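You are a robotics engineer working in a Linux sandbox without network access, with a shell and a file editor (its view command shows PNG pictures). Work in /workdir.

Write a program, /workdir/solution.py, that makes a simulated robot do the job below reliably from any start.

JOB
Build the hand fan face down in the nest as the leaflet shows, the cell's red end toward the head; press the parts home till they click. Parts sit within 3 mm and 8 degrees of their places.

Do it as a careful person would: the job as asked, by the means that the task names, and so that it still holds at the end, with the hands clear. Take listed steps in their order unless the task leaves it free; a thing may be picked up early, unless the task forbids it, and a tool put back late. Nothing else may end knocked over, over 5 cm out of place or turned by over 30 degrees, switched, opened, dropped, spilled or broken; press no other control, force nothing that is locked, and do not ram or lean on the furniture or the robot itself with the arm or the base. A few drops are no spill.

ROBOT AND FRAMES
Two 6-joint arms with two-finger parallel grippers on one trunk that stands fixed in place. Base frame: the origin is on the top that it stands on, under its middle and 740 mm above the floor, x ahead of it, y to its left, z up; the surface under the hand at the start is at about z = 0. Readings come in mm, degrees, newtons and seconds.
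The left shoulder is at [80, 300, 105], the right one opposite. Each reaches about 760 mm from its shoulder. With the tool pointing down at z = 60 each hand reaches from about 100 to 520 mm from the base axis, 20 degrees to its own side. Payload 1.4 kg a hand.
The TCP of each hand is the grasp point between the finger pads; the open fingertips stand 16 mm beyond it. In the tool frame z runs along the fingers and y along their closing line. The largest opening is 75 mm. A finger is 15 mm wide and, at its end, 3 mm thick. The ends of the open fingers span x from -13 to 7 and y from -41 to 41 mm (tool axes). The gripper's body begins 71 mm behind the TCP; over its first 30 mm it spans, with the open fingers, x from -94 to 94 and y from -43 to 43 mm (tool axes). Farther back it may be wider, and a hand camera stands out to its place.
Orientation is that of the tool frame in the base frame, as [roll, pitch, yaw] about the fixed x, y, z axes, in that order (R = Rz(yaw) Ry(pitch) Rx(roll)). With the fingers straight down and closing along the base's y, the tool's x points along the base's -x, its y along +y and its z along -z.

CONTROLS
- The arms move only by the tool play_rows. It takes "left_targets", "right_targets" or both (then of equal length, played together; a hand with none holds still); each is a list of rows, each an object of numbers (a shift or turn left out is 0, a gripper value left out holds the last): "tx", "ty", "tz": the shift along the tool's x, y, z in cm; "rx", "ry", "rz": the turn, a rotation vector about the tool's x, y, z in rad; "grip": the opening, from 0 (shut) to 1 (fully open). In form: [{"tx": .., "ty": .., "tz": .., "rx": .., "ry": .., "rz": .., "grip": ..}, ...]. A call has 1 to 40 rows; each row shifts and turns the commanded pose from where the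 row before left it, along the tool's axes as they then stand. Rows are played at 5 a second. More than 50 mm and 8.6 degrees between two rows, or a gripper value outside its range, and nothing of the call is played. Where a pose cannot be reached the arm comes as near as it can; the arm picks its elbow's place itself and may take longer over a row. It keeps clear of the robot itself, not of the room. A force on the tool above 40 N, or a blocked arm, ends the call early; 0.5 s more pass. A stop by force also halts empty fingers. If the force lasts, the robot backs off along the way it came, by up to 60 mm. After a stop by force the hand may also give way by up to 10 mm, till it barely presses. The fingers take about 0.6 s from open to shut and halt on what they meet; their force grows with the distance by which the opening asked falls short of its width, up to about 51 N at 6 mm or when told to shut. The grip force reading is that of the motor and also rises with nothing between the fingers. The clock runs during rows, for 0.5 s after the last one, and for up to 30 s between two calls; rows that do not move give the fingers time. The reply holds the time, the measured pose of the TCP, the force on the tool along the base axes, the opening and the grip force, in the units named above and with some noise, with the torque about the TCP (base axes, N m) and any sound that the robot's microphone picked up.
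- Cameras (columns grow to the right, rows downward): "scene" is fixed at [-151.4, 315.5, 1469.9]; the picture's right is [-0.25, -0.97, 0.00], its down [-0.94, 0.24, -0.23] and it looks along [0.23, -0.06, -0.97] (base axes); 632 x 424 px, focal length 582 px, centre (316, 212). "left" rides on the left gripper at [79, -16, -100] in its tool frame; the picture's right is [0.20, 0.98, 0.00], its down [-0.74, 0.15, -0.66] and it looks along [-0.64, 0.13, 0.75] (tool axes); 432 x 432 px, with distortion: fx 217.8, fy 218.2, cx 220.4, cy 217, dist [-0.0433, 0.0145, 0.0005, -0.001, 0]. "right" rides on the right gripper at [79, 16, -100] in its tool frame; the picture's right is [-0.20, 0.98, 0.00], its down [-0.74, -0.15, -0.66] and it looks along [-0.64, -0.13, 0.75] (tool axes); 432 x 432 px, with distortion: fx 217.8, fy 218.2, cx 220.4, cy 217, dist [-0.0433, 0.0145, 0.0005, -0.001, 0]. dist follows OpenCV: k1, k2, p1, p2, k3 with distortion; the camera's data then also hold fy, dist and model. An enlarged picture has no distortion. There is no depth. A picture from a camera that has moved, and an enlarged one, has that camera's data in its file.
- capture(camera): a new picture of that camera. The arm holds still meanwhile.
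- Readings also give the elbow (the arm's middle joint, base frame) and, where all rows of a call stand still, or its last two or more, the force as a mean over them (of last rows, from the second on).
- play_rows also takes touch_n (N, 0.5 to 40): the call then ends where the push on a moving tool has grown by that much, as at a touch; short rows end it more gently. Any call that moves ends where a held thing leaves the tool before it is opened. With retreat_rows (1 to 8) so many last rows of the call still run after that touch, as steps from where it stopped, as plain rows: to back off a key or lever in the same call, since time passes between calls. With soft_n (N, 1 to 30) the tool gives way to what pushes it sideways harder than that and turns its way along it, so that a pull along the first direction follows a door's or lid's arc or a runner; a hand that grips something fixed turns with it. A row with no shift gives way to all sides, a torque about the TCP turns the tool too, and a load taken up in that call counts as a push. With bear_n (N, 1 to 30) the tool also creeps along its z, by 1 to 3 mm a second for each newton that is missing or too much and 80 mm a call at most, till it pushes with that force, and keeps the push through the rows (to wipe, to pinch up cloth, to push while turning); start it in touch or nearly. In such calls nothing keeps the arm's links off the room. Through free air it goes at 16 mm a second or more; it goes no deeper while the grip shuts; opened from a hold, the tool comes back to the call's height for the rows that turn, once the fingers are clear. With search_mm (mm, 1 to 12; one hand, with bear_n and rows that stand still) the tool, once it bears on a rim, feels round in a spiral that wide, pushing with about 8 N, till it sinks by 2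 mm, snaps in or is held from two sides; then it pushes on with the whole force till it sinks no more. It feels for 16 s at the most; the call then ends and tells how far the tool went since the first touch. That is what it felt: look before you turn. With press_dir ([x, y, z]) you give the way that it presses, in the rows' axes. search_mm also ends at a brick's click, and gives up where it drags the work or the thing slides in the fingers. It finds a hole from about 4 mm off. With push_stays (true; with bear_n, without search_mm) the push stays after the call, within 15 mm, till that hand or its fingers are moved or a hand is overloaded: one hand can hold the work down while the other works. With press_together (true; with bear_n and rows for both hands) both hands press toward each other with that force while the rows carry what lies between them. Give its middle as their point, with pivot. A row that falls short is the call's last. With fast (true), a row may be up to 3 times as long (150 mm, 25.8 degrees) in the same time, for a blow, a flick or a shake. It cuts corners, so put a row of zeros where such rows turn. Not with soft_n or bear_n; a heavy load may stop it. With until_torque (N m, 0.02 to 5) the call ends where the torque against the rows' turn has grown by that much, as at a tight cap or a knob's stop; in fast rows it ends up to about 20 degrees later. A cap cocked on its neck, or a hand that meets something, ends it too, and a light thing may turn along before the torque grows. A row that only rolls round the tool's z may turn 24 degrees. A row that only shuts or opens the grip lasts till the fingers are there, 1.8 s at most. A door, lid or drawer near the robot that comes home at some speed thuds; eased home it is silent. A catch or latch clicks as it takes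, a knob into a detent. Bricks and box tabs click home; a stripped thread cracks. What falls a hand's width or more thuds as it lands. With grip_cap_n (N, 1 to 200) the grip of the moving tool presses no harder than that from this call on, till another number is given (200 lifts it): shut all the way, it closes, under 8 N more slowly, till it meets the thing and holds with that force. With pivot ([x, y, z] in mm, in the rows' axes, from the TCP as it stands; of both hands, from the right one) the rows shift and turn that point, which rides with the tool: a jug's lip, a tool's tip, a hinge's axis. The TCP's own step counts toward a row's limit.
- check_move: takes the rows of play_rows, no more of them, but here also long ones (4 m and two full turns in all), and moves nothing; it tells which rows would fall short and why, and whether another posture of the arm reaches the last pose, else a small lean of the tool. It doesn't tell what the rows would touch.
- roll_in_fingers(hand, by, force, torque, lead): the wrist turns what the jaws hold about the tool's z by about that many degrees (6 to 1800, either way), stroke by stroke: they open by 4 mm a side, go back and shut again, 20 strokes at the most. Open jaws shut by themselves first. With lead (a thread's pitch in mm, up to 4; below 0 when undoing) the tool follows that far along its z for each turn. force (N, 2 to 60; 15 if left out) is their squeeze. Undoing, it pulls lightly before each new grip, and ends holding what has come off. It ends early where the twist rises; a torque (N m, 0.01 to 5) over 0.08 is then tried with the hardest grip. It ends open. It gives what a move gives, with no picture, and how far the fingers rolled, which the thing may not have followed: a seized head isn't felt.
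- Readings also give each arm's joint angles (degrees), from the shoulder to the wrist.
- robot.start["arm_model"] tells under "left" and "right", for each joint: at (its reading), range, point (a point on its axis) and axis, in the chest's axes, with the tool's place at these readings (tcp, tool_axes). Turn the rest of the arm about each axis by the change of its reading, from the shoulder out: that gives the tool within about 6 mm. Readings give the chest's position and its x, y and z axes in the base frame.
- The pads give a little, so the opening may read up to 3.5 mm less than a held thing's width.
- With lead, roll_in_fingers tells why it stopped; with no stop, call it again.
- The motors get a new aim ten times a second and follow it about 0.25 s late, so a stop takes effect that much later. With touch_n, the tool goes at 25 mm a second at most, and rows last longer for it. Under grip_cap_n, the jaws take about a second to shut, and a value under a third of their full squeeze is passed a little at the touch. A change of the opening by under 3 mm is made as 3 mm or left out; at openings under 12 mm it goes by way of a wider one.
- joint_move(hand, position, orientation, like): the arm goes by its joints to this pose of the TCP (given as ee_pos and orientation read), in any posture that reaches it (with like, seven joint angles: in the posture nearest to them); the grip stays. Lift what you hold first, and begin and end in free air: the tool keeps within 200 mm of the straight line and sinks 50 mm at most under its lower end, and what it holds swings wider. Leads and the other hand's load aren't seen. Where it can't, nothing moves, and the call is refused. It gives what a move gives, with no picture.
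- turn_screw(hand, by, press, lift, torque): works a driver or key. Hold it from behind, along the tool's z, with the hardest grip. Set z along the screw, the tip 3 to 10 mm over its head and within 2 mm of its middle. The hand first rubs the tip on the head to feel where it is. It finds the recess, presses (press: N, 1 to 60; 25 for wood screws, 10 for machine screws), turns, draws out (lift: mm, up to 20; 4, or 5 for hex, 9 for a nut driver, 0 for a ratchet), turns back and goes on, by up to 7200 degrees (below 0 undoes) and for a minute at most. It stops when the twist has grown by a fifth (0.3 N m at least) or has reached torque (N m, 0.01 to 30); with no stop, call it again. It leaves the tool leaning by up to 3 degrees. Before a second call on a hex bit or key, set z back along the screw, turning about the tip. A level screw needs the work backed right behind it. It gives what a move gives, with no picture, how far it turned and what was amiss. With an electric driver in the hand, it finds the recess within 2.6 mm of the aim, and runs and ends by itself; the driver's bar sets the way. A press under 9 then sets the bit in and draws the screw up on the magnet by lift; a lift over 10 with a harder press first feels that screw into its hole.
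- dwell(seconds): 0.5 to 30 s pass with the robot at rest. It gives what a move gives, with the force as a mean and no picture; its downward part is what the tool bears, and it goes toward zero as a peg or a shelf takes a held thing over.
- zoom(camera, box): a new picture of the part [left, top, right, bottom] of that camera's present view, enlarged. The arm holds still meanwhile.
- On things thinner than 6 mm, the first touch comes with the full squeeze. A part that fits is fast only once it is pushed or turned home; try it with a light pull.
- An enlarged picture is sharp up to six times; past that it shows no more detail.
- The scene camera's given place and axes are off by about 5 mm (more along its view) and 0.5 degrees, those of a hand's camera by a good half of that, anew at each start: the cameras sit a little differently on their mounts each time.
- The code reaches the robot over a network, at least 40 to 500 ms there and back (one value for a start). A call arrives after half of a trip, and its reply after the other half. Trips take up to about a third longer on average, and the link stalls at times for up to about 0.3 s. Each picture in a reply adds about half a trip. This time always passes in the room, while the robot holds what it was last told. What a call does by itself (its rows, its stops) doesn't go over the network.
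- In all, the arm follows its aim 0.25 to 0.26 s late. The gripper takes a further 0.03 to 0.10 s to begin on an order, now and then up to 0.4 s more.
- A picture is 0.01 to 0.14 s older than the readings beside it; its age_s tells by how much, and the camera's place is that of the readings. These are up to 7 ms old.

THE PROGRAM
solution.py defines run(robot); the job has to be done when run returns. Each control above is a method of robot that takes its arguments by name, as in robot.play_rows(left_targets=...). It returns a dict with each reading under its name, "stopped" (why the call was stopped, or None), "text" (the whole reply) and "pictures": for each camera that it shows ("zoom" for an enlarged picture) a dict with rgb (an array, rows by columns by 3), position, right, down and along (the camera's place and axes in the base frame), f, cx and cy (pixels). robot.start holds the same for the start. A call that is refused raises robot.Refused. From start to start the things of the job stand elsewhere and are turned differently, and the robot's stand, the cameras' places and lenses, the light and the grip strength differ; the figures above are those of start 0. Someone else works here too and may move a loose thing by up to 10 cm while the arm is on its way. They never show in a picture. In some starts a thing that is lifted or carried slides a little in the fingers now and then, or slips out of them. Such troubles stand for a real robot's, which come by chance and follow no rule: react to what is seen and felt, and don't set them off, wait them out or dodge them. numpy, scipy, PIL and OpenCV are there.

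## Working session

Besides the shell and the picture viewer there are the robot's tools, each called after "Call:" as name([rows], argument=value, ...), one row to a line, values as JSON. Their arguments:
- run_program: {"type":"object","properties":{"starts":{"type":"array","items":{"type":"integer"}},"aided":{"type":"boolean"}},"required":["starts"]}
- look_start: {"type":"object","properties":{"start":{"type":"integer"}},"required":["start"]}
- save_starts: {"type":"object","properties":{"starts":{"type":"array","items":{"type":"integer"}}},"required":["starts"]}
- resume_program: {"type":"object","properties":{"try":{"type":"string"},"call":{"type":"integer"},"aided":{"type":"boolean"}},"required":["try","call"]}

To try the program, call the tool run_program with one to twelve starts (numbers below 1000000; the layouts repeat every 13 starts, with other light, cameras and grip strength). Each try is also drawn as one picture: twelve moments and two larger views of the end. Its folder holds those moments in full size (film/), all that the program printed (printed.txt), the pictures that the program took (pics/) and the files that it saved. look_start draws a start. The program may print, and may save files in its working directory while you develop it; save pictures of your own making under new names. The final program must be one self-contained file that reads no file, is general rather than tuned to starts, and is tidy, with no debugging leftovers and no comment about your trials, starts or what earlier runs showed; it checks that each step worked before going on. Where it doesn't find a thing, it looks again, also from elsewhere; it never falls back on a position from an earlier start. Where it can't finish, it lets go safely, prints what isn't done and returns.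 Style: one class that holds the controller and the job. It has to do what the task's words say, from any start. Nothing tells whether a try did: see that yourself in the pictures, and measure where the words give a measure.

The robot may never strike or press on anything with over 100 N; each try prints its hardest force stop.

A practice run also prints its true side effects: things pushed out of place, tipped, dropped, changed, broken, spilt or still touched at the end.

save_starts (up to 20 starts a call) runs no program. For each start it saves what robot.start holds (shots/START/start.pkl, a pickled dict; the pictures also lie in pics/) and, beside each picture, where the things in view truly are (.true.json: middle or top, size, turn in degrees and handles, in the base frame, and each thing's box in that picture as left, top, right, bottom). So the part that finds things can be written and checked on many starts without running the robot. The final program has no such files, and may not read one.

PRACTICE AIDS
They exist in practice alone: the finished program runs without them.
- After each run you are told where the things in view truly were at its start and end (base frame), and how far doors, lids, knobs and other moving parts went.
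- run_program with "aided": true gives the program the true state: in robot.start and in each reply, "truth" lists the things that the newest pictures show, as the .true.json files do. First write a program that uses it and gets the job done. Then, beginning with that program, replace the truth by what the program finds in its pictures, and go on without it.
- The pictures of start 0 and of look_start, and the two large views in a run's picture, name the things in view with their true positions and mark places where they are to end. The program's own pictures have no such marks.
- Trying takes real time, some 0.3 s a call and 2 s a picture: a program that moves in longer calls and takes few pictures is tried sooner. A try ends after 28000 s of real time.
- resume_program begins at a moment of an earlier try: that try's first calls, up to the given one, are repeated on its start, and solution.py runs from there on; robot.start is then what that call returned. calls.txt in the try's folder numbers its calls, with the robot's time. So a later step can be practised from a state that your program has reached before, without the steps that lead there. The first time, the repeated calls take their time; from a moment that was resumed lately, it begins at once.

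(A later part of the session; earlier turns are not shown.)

Call:
run_program(starts=[5,7,8])

```text
start 5: the program ran to its end; ended at 251 s after 171 calls; force stops 0; side effects: none; picture: runs/011_start5/film.png
truly, at the start (base frame, mm): front housing middle [280.0, 80.0, 13.0], turned -155.0 degrees; ceramic cooler tile middle [292.0, 454.0, 16.0], turned -105.0 degrees; round grille middle [188.0, 36.0, 6.0], turned -30.0 degrees; copper heat sink middle [375.0, 290.0, 5.0], turned -134.0 degrees; small motor middle [396.0, 190.0, 8.0], turned 122.0 degrees; small rotor middle [316.0, 284.0, 8.0], turned -62.0 degrees; bare frame middle [407.0, 482.0, 9.0], turned 159.0 degrees; driver board middle [280.0, 406.0, 19.0], turned -105.0 degrees; banded cell middle [249.0, 261.0, 9.0], turned 0.0 degrees; cell clamp middle [35.0, 129.0, 6.0], turned 171.0 degrees; wire loop middle [266.0, 358.0, 16.0], turned -105.0 degrees; open back shell middle [425.0, -9.0, 17.0], turned 7.0 degrees; trim ring middle [118.0, -157.0, 5.0], turned 151.0 degrees; parts pallet middle [280.0, 406.0, 8.0], turned -105.0 degrees; carton of trim rings middle [599.0, -345.0, 55.0], turned -88.0 degrees; hand fan leaflet middle [604.0, 160.0, 133.0], turned -91.0 degrees
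truly, at the end (base frame, mm): front housing middle [280.0, 80.0, 13.0], turned -155.0 degrees; ceramic cooler tile middle [292.0, 454.0, 16.0], turned -105.0 degrees; round grille middle [188.0, 36.0, 6.0], turned -30.0 degrees; copper heat sink middle [375.0, 290.0, 5.0], turned -134.0 degrees; small motor middle [396.0, 190.0, 8.0], turned 122.0 degrees; small rotor middle [316.0, 284.0, 8.0], turned -62.0 degrees; bare frame middle [407.0, 482.0, 9.0], turned 159.0 degrees; driver board middle [280.0, 406.0, 19.0], turned -105.0 degrees; banded cell middle [249.0, 261.0, 9.0], turned 0.0 degrees; cell clamp middle [35.0, 129.0, 6.0], turned 171.0 degrees; wire loop middle [266.0, 358.0, 16.0], turned -105.0 degrees; open back shell middle [425.0, -9.0, 17.0], turned 7.0 degrees; trim ring middle [118.0, -157.0, 5.0], turned 151.0 degrees; parts pallet middle [280.0, 406.0, 8.0], turned -105.0 degrees; carton of trim rings middle [599.0, -345.0, 55.0], turned -88.0 degrees; carton of rotors middle [593.0, -155.0, 85.0], turned -89.0 degrees
STOP stopped in row 16 (right hand): the force on the tool changed by as much as was asked; the commanded pose now lies on the row's line, as far along as the tool got ["stopped in row 16 (right hand): the force on the tool changed by as much as was asked; the commanded pose now lies on the row's line, as far along as the tool got"]
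time: 247.9
left_ee_pos: [149.7, 558.4, 101.6]
left_orientation: [179.9, 0.3, -109.9]
left_wrist_force: [-0.2, -0.5, 0.7]
left_ft_torque: [0.01, 0.04, 0.04]
left_grip_width: 0.0
left_gripper_force: 40.0
left_joint angles: [-70.7, 9.8, 0.0, 99.2, 70.7, 90.1, -0.6]
left_elbow: [82.0, 361.0, 364.9]
right_ee_pos: [254.1, -326.7, 16.0]
right_orientation: [179.8, 0.4, -180.0]
right_wrist_force: [1.3, 1.1, -0.7]
right_ft_torque: [-0.03, 0.04, -0.03]
right_grip_width: 0.0
right_gripper_force: 40.4
right_joint angles: [-6.6, -1.6, 0.0, 131.9, 49.4, 89.7, -6.6]
right_elbow: [72.0, -301.1, 369.1]
right joints allow a turn about the tool's z of: [130.0, -120.0]
chest position: [0.0, -0.1, 104.9]
chest axes: [[1.0, 0.0, 0.0], [0.0, 1.0, 0.0], [0.0, 0.0, 1.0]]
stopped in row 16 (right hand): the force on the tool changed by as much as was asked; the commanded pose now lies on the row's line, as far along as the tool got
resync [ 0.1  3.1 31.9] [ -6.7  -3.1 129.5  54.3  89.8  -6.6]

start 7: the program ran to its end; ended at 223 s after 171 calls; force stops 0; side effects: none; picture: runs/011_start7/film.png
truly, at the start (base frame, mm): front housing middle [421.0, 240.0, 13.0], turned -33.0 degrees; round grille middle [195.0, 95.0, 6.0], turned -89.0 degrees; copper heat sink middle [307.0, 85.0, 5.0], turned -11.0 degrees; small motor middle [84.0, 151.0, 8.0], turned 99.0 degrees; bare frame middle [362.0, 401.0, 9.0], turned 118.0 degrees; driver board middle [202.0, 393.0, 19.0], turned -74.0 degrees; banded cell middle [25.0, 151.0, 9.0], turned -158.0 degrees; cell clamp middle [229.0, -147.0, 6.0], turned 178.0 degrees; wire loop middle [215.0, 345.0, 16.0], turned -74.0 degrees; open back shell middle [392.0, 49.0, 17.0], turned 12.0 degrees; trim ring middle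 [277.0, -28.0, 5.0], turned 143.0 degrees; carton of trim rings middle [599.0, -345.0, 55.0], turned -88.0 degrees; hand fan leaflet middle [587.0, 169.0, 133.0], turned -92.0 degrees; carton of rotors middle [593.0, -155.0, 85.0], turned -89.0 degrees; parts pallet middle [202.0, 393.0, 8.0], turned -74.0 degrees; carton of back shells middle [599.0, 505.0, 70.0], turned -91.0 degrees
truly, at the end (base frame, mm): front housing middle [421.0, 240.0, 13.0], turned -33.0 degrees; ceramic cooler tile middle [189.0, 441.0, 16.0], turned -74.0 degrees; round grille middle [195.0, 95.0, 6.0], turned -89.0 degrees; copper heat sink middle [307.0, 85.0, 5.0], turned -11.0 degrees; small motor middle [84.0, 151.0, 8.0], turned 99.0 degrees; small rotor middle [281.0, 558.0, 8.0], turned -63.0 degrees; bare frame middle [362.0, 401.0, 9.0], turned 118.0 degrees; driver board middle [202.0, 393.0, 19.0], turned -74.0 degrees; banded cell middle [25.0, 151.0, 9.0], turned -158.0 degrees; wire loop middle [215.0, 345.0, 16.0], turned -74.0 degrees; open back shell middle [392.0, 49.0, 17.0], turned 12.0 degrees; trim ring middle [277.0, -28.0, 5.0], turned 143.0 degrees; parts pallet middle [202.0, 393.0, 8.0], turned -74.0 degrees; carton of trim rings middle [599.0, -345.0, 55.0], turned -88.0 degrees; carton of rotors middle [593.0, -155.0, 85.0], turned -89.0 degrees; carton of drums middle [593.0, -575.0, 55.0], turned -92.0 degrees
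STOP stopped in row 16 (right hand): the force on the tool changed by as much as was asked; the commanded pose now lies on the row's line, as far along as the tool got ["stopped in row 16 (right hand): the force on the tool changed by as much as was asked; the commanded pose now lies on the row's line, as far along as the tool got"]
time: 220.7
left_ee_pos: [146.6, 559.4, 98.1]
left_orientation: [179.8, -0.2, -109.9]
left_wrist_force: [0.6, 1.0, -0.2]
left_ft_torque: [0.01, -0.03, 0.0]
left_grip_width: 0.0
left_gripper_force: 44.4
left_joint angles: [-71.3, 10.4, 0.0, 99.4, 70.4, 90.2, -1.1]
left_elbow: [82.0, 364.0, 365.0]
right_ee_pos: [254.1, -327.4, 15.9]
right_orientation: [179.8, 0.3, -179.9]
right_wrist_force: [-1.1, -0.1, 1.2]
right_ft_torque: [-0.04, -0.05, -0.04]
right_grip_width: 0.0
right_gripper_force: 44.3
right_joint angles: [-6.7, -1.6, 0.0, 131.8, 49.5, 89.8, -6.9]
right_elbow: [72.9, -301.0, 368.8]
right joints allow a turn about the tool's z of: [130.0, -120.0]
chest position: [0.0, 0.2, 105.0]
chest axes: [[1.0, 0.0, 0.0], [0.0, 1.0, 0.0], [0.0, 0.0, 1.0]]
stopped in row 16 (right hand): the force on the tool changed by as much as was asked; the commanded pose now lies on the row's line, as far along as the tool got
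resync [-0.1  3.1 32.3] [ -6.7  -3.1 129.4  54.4  89.8  -6.8]

start 8: the program ran to its end; ended at 233 s after 171 calls; force stops 0; side effects: none; picture: runs/011_start8/film.png
truly, at the start (base frame, mm): front housing middle [97.0, 91.0, 13.0], turned -4.0 degrees; ceramic cooler tile middle [245.0, 384.0, 16.0], turned -100.0 degrees; round grille middle [255.0, -115.0, 6.0], turned 69.0 degrees; copper heat sink middle [421.0, 420.0, 5.0], turned -37.0 degrees; small motor middle [368.0, 389.0, 8.0], turned -45.0 degrees; bare frame middle [357.0, 277.0, 9.0], turned -161.0 degrees; driver board middle [237.0, 335.0, 19.0], turned -100.0 degrees; cell clamp middle [155.0, 180.0, 6.0], turned 83.0 degrees; wire loop middle [227.0, 286.0, 16.0], turned -100.0 degrees; open back shell middle [296.0, 45.0, 17.0], turned -25.0 degrees; trim ring middle [345.0, -123.0, 5.0], turned -17.0 degrees; parts pallet middle [237.0, 335.0, 8.0], turned -100.0 degrees; hand fan leaflet middle [573.0, 178.0, 133.0], turned -90.0 degrees; carton of trim rings middle [599.0, -345.0, 55.0], turned -88.0 degrees; carton of rotors middle [593.0, -155.0, 85.0], turned -89.0 degrees; carton of back shells middle [599.0, 505.0, 70.0], turned -91.0 degrees
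truly, at the end (base frame, mm): front housing middle [97.0, 91.0, 13.0], turned -4.0 degrees; ceramic cooler tile middle [245.0, 384.0, 16.0], turned -100.0 degrees; round grille middle [255.0, -115.0, 6.0], turned 69.0 degrees; copper heat sink middle [421.0, 420.0, 5.0], turned -37.0 degrees; small motor middle [368.0, 389.0, 8.0], turned -45.0 degrees; small rotor middle [259.0, 463.0, 8.0], turned -82.0 degrees; bare frame middle [357.0, 277.0, 9.0], turned -161.0 degrees; driver board middle [237.0, 335.0, 19.0], turned -100.0 degrees; banded cell middle [137.0, 369.0, 9.0], turned -79.0 degrees; cell clamp middle [155.0, 180.0, 6.0], turned 83.0 degrees; wire loop middle [227.0, 286.0, 16.0], turned -100.0 degrees; open back shell middle [296.0, 45.0, 17.0], turned -25.0 degrees; trim ring middle [345.0, -123.0, 5.0], turned -17.0 degrees; parts pallet middle [237.0, 335.0, 8.0], turned -100.0 degrees; carton of trim rings middle [599.0, -345.0, 55.0], turned -88.0 degrees; carton of rotors middle [593.0, -155.0, 85.0], turned -89.0 degrees
STOP stopped in row 17 (right hand): the force on the tool changed by as much as was asked; the commanded pose now lies on the row's line, as far along as the tool got ["stopped in row 17 (right hand): the force on the tool changed by as much as was asked; the commanded pose now lies on the row's line, as far along as the tool got"]
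time: 229.8
left_ee_pos: [149.8, 559.5, 101.5]
left_orientation: [179.8, -0.1, -109.8]
left_wrist_force: [0.1, 0.0, -0.5]
left_ft_torque: [-0.01, 0.04, 0.01]
left_grip_width: 0.0
left_gripper_force: 43.8
left_joint angles: [-70.7, 10.4, 0.0, 98.6, 71.1, 90.2, -0.5]
left_elbow: [82.1, 364.1, 365.0]
right_ee_pos: [253.9, -327.5, 15.9]
right_orientation: [179.8, 0.3, -180.0]
right_wrist_force: [0.9, 0.2, 0.4]
right_ft_torque: [-0.03, 0.05, -0.01]
right_grip_width: 0.0
right_gripper_force: 44.4
right_joint angles: [-6.7, -1.7, 0.0, 131.9, 49.5, 89.8, -6.8]
right_elbow: [71.9, -301.0, 369.1]
right joints allow a turn about the tool's z of: [130.0, -120.0]
chest position: [-0.3, -0.1, 105.1]
chest axes: [[1.0, 0.0, 0.0], [0.0, 1.0, 0.0], [0.0, 0.0, 1.0]]
stopped in row 17 (right hand): the force on the tool changed by as much as was asked; the commanded pose now lies on the row's line, as far along as the tool got
resync [-0.8  2.7 31.6] [ -6.8  -3.2 129.7  54.3  89.8  -6.8]
```

```bash
cd /workdir && ls && cat dev/lib0.py && cat dev/t1.py
```

```text
dev
pics
runs
shots
solution.py
start0
tmp
import numpy as np, json, time, os, cv2
from scipy.spatial.transform import Rotation as Rot
def pose(p=(0,0,0),R=None):
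    T=np.eye(4);T[:3,3]=p
    if R is not None:T[:3,:3]=R
    return T
def rot(ax,deg): return Rot.from_euler(ax,deg,degrees=True).as_matrix()
def inv(T): return pose(-T[:3,:3].T@T[:3,3],T[:3,:3].T)
DOWN=np.diag([-1.,1,-1])
class Arm:
    def __init__(s,robot,side):
        s.robot=robot;s.side=side
        m=robot.start['arm_model'][side];chest=np.array(robot.start['chest position'])
        idx=[0,1,3,4,5,6]
        s.at=np.array(m['at'])[idx]; s.rng=np.array(m['range'])[idx]
        s.pt=np.array(m['point'])[idx]+chest; s.ax=np.array(m['axis'])[idx]
        s.ax/=np.linalg.norm(s.ax,axis=1)[:,None]
        s.home=pose(np.array(m['tcp'])+chest,Rot.from_matrix(np.array(m['tool_axes']).T).as_matrix())
        s.base=s.pt[0][:2]
        s.take(robot.start); s.cmd=s.T.copy()
    def take(s,r):
        s.r=r
        s.T=pose(r[s.side+'_ee_pos'],rot('xyz',r[s.side+'_orientation']))
        s.q=np.array(r[s.side+'_joint angles'])[[0,1,3,4,5,6]]
        s.width=r[s.side+'_grip_width']; s.F=np.array(r[s.side+'_wrist_force'])
    def fk(s,q):
        R=np.eye(3);t=np.zeros(3);P=[];A=[]
        for i in range(6):
            P.append(R@s.pt[i]+t);A.append(R@s.ax[i])
            Ri=cv2.Rodrigues(s.ax[i]*np.radians(q[i]-s.at[i]))[0]
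            t=t+R@(s.pt[i]-Ri@s.pt[i]);R=R@Ri
        return pose(t,R)@s.home,np.array(P),np.array(A)
    def ik(s,T,q0=None):
        if q0 is None:
            q=s.at.copy(); d=T[:2,3]-s.base; az=np.degrees(np.arctan2(d[1],d[0]))
            q[0]=az*s.ax[0][2]
            yaw=np.degrees(np.arctan2(-T[0,1],T[1,1]))
            q[5]=((yaw-az+180)%360-180)*np.sign(s.ax[5][2])
        else: q=np.array(q0,float)
        for it in range(60):
            X,P,A=s.fk(q)
            e=np.r_[T[:3,3]-X[:3,3],200*Rot.from_matrix(T[:3,:3]@X[:3,:3].T).as_rotvec()]
            if np.abs(e).max()<.01:break
            J=np.vstack([np.cross(A,X[:3,3]-P).T,200*A.T])
            d=np.degrees(J.T@np.linalg.solve(J@J.T+25*np.eye(6),e))
            q=q+d*min(1,20/np.abs(d).max())
        m=min((q-s.rng[:,0]).min(),(s.rng[:,1]-q).min())
        return q,(m if np.abs(e).max()<.5 else -99)
    def rows(s,path):
        out=[]
        for T in path:
            D=inv(s.cmd)@T; v=Rot.from_matrix(D[:3,:3]).as_rotvec()
            out.append(dict(zip(('tx','ty','tz','rx','ry','rz'),map(float,np.r_[D[:3,3]/10,v]))))
            s.cmd=T.copy()
        return out
    def play(s,rows,**k):
        for i in range(0,len(rows),40):
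            r=s.robot.play_rows(**{s.side+'_targets':rows[i:i+40]},**k); s.take(r)
            extra=[l for l in r['text'].split('\n') if not l.startswith(('time','left_','right_','chest','left joints','right joints'))]
            if r['stopped'] or extra: print('STOP',r['stopped'],extra)
        if np.linalg.norm(s.T[:3,3]-s.cmd[:3,3])>20 or Rot.from_matrix(s.T[:3,:3].T@s.cmd[:3,:3]).magnitude()>.1:
            print('resync',s.T[:3,3]-s.cmd[:3,3],s.q); s.cmd=s.T.copy()
        return r
    def line(s,T,A=None,step=30,turn=7):
        A=s.cmd if A is None else A
        v=Rot.from_matrix(A[:3,:3].T@T[:3,:3]).as_rotvec()
        n=max(1,int(np.ceil(max(np.linalg.norm(T[:3,3]-A[:3,3])/step,np.degrees(np.linalg.norm(v))/turn))))
        return [pose(A[:3,3]+(T[:3,3]-A[:3,3])*k/n,A[:3,:3]@Rot.from_rotvec(v*k/n).as_matrix()) for k in range(1,n+1)]
    def jline(s,T,A=None):
        A=s.cmd if A is None else A
        q0=s.ik(A)[0];q1=s.ik(T)[0]
        for n in range(1,200):
            P=[A]+[s.fk(q0+(q1-q0)*k/n)[0] for k in range(1,n)]+[T]
            if all(np.linalg.norm(a[:3,3]-b[:3,3])<42 and Rot.from_matrix(a[:3,:3].T@b[:3,:3]).magnitude()<.14 for a,b in zip(P,P[1:])): return P[1:]
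    def go(s,T,joint=True,**k):
        return s.play(s.rows(s.jline(T) if joint else s.line(T))+[{}],**k)
    def grip(s,w,**k): return s.play([{'grip':float(np.clip(w/75,0,1))}],**k)
    def campose(s,T=None):
        sg=-1 if s.side=='left' else 1
        al=np.array([-.64,-.13*sg,.75]);al/=np.linalg.norm(al);ri=np.array([-.2*sg,.98,0]);ri-=al*(al@ri);ri/=np.linalg.norm(ri)
        return (s.T if T is None else T)@pose([79,16*sg,-100],np.c_[ri,np.cross(al,ri),al])
    def zoom(s,P,radius):
        c=inv(s.campose())@np.r_[P,1]; x=c[:2]/c[2]; r2=x@x
        uv=x*(1-.0433*r2+.0145*r2*r2)*218+[220,217]; h=max(36,218*radius/c[2]*np.sqrt(1+r2))
        h=min(h,215);uv=np.clip(uv,h,431-h)
        return s.robot.zoom(camera=s.side,box=[int(uv[0]-h),int(uv[1]-h),int(uv[0]-h)+int(2*h),int(uv[1]-h)+int(2*h)])['pictures']['zoom']
def szoom(robot,P,radius):
    p=robot.start['pictures']['scene'];d=np.array(P)-p['position'];z=d@p['along']
    u,v=p['cx']+p['f']*(d@p['right'])/z, p['cy']+p['f']*(d@p['down'])/z;h=max(35,p['f']*radius/z)
    u=np.clip(u,h*1.5,631-h*1.5);v=np.clip(v,h,423-h)
    return robot.zoom(camera='scene',box=[int(u-h*1.5),int(v-h),int(u+h*1.5),int(v+h)])['pictures']['zoom']
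def save(name,p,**extra):
    os.makedirs('my',exist_ok=True)
    cv2.imwrite(f'my/{name}.png',p['rgb'][...,::-1])
    json.dump({k:v for k,v in p.items() if k!='rgb'}|extra,open(f'my/{name}.json','w'),default=lambda x:x.tolist())
LOG=[]
def run(robot):
    L=Arm(robot,'left');Rr=Arm(robot,'right')
    X0={}
    for A in(L,Rr):
        p=robot.start['pictures'][A.side];X0[A.side]=inv(A.T)@pose(p['position'],np.c_[p['right'],p['down'],p['along']])
    def log(tag,A=L):
        LOG.append(dict(tag=tag,cmd=A.cmd.copy(),T=A.T,q=A.q,F=A.F,M=A.r[A.side+'_ft_torque'],t=A.r['time'],stop=A.r['stopped']))
    L.go(pose([240,300,110],DOWN));Rr.go(pose([240,-300,110],DOWN))
    for A,P in((L,[150,560,100]),(Rr,[150,-560,100])):
        A.go(pose(P,rot('z',np.sign(P[1])*70)@DOWN))
        for w in(75,40,10,0):
            A.grip(w);A.play([{}])
            for sg in((1,-1) if w>20 else (0,)):
                save(f'tip_{A.side}_{w}_{sg}',A.zoom(A.T[:3]@[0,sg*w/2,8,1],10),X0=X0[A.side],w=A.width,T=A.T)
    A=Rr;rng=np.random.default_rng(1)
    sgn=np.array([1,1,1,-1,1,1.])
    for P,yaw in(([300,-480,50],0),([250,-330,50],60)):
      for mode in range(3):
        for k in range(5):
            T=pose(np.array(P)+rng.uniform(-1,1,3),rot('z',yaw)@DOWN);q=A.ik(T)[0]
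            off=np.array([1.0,.8,1.2,2.5,2,2])*sgn
            A.go(A.fk(q-off)[0]);n=(2,5,10)[mode]
            A.play(A.rows([A.fk(q-off*(1-(i+1)/n))[0] for i in range(n)])+[{}]);log(f'app{mode}',A)
            A.play([{}]);log(f'rest{mode}',A)
            A.play(A.rows([pose(T[:3,3]-[0,0,(i+1)*12/n],T[:3,:3]) for i in range(n)])+[{}]);log(f'down{mode}',A)
    T=pose([250,-330,26],DOWN);A.go(T);log('pre',A)
    for i in range(14):
        A.go(pose([250,-330,24-2*i],DOWN));log('press',A)
        if A.F[2]>28:break
    A.go(pose([250,-330,40],DOWN));log('up',A)
    r=A.play(A.rows(A.line(pose([250,-330,0],DOWN),step=2)),touch_n=3);log('touch',A);print(r['text'])
    A.play([{},{},{}]);log('after',A)
    A.play([{'tz':-1},{'tz':-1},{},{}]);log('after',A)
    json.dump(LOG,open('log.json','w'),default=lambda x:x.tolist())
```

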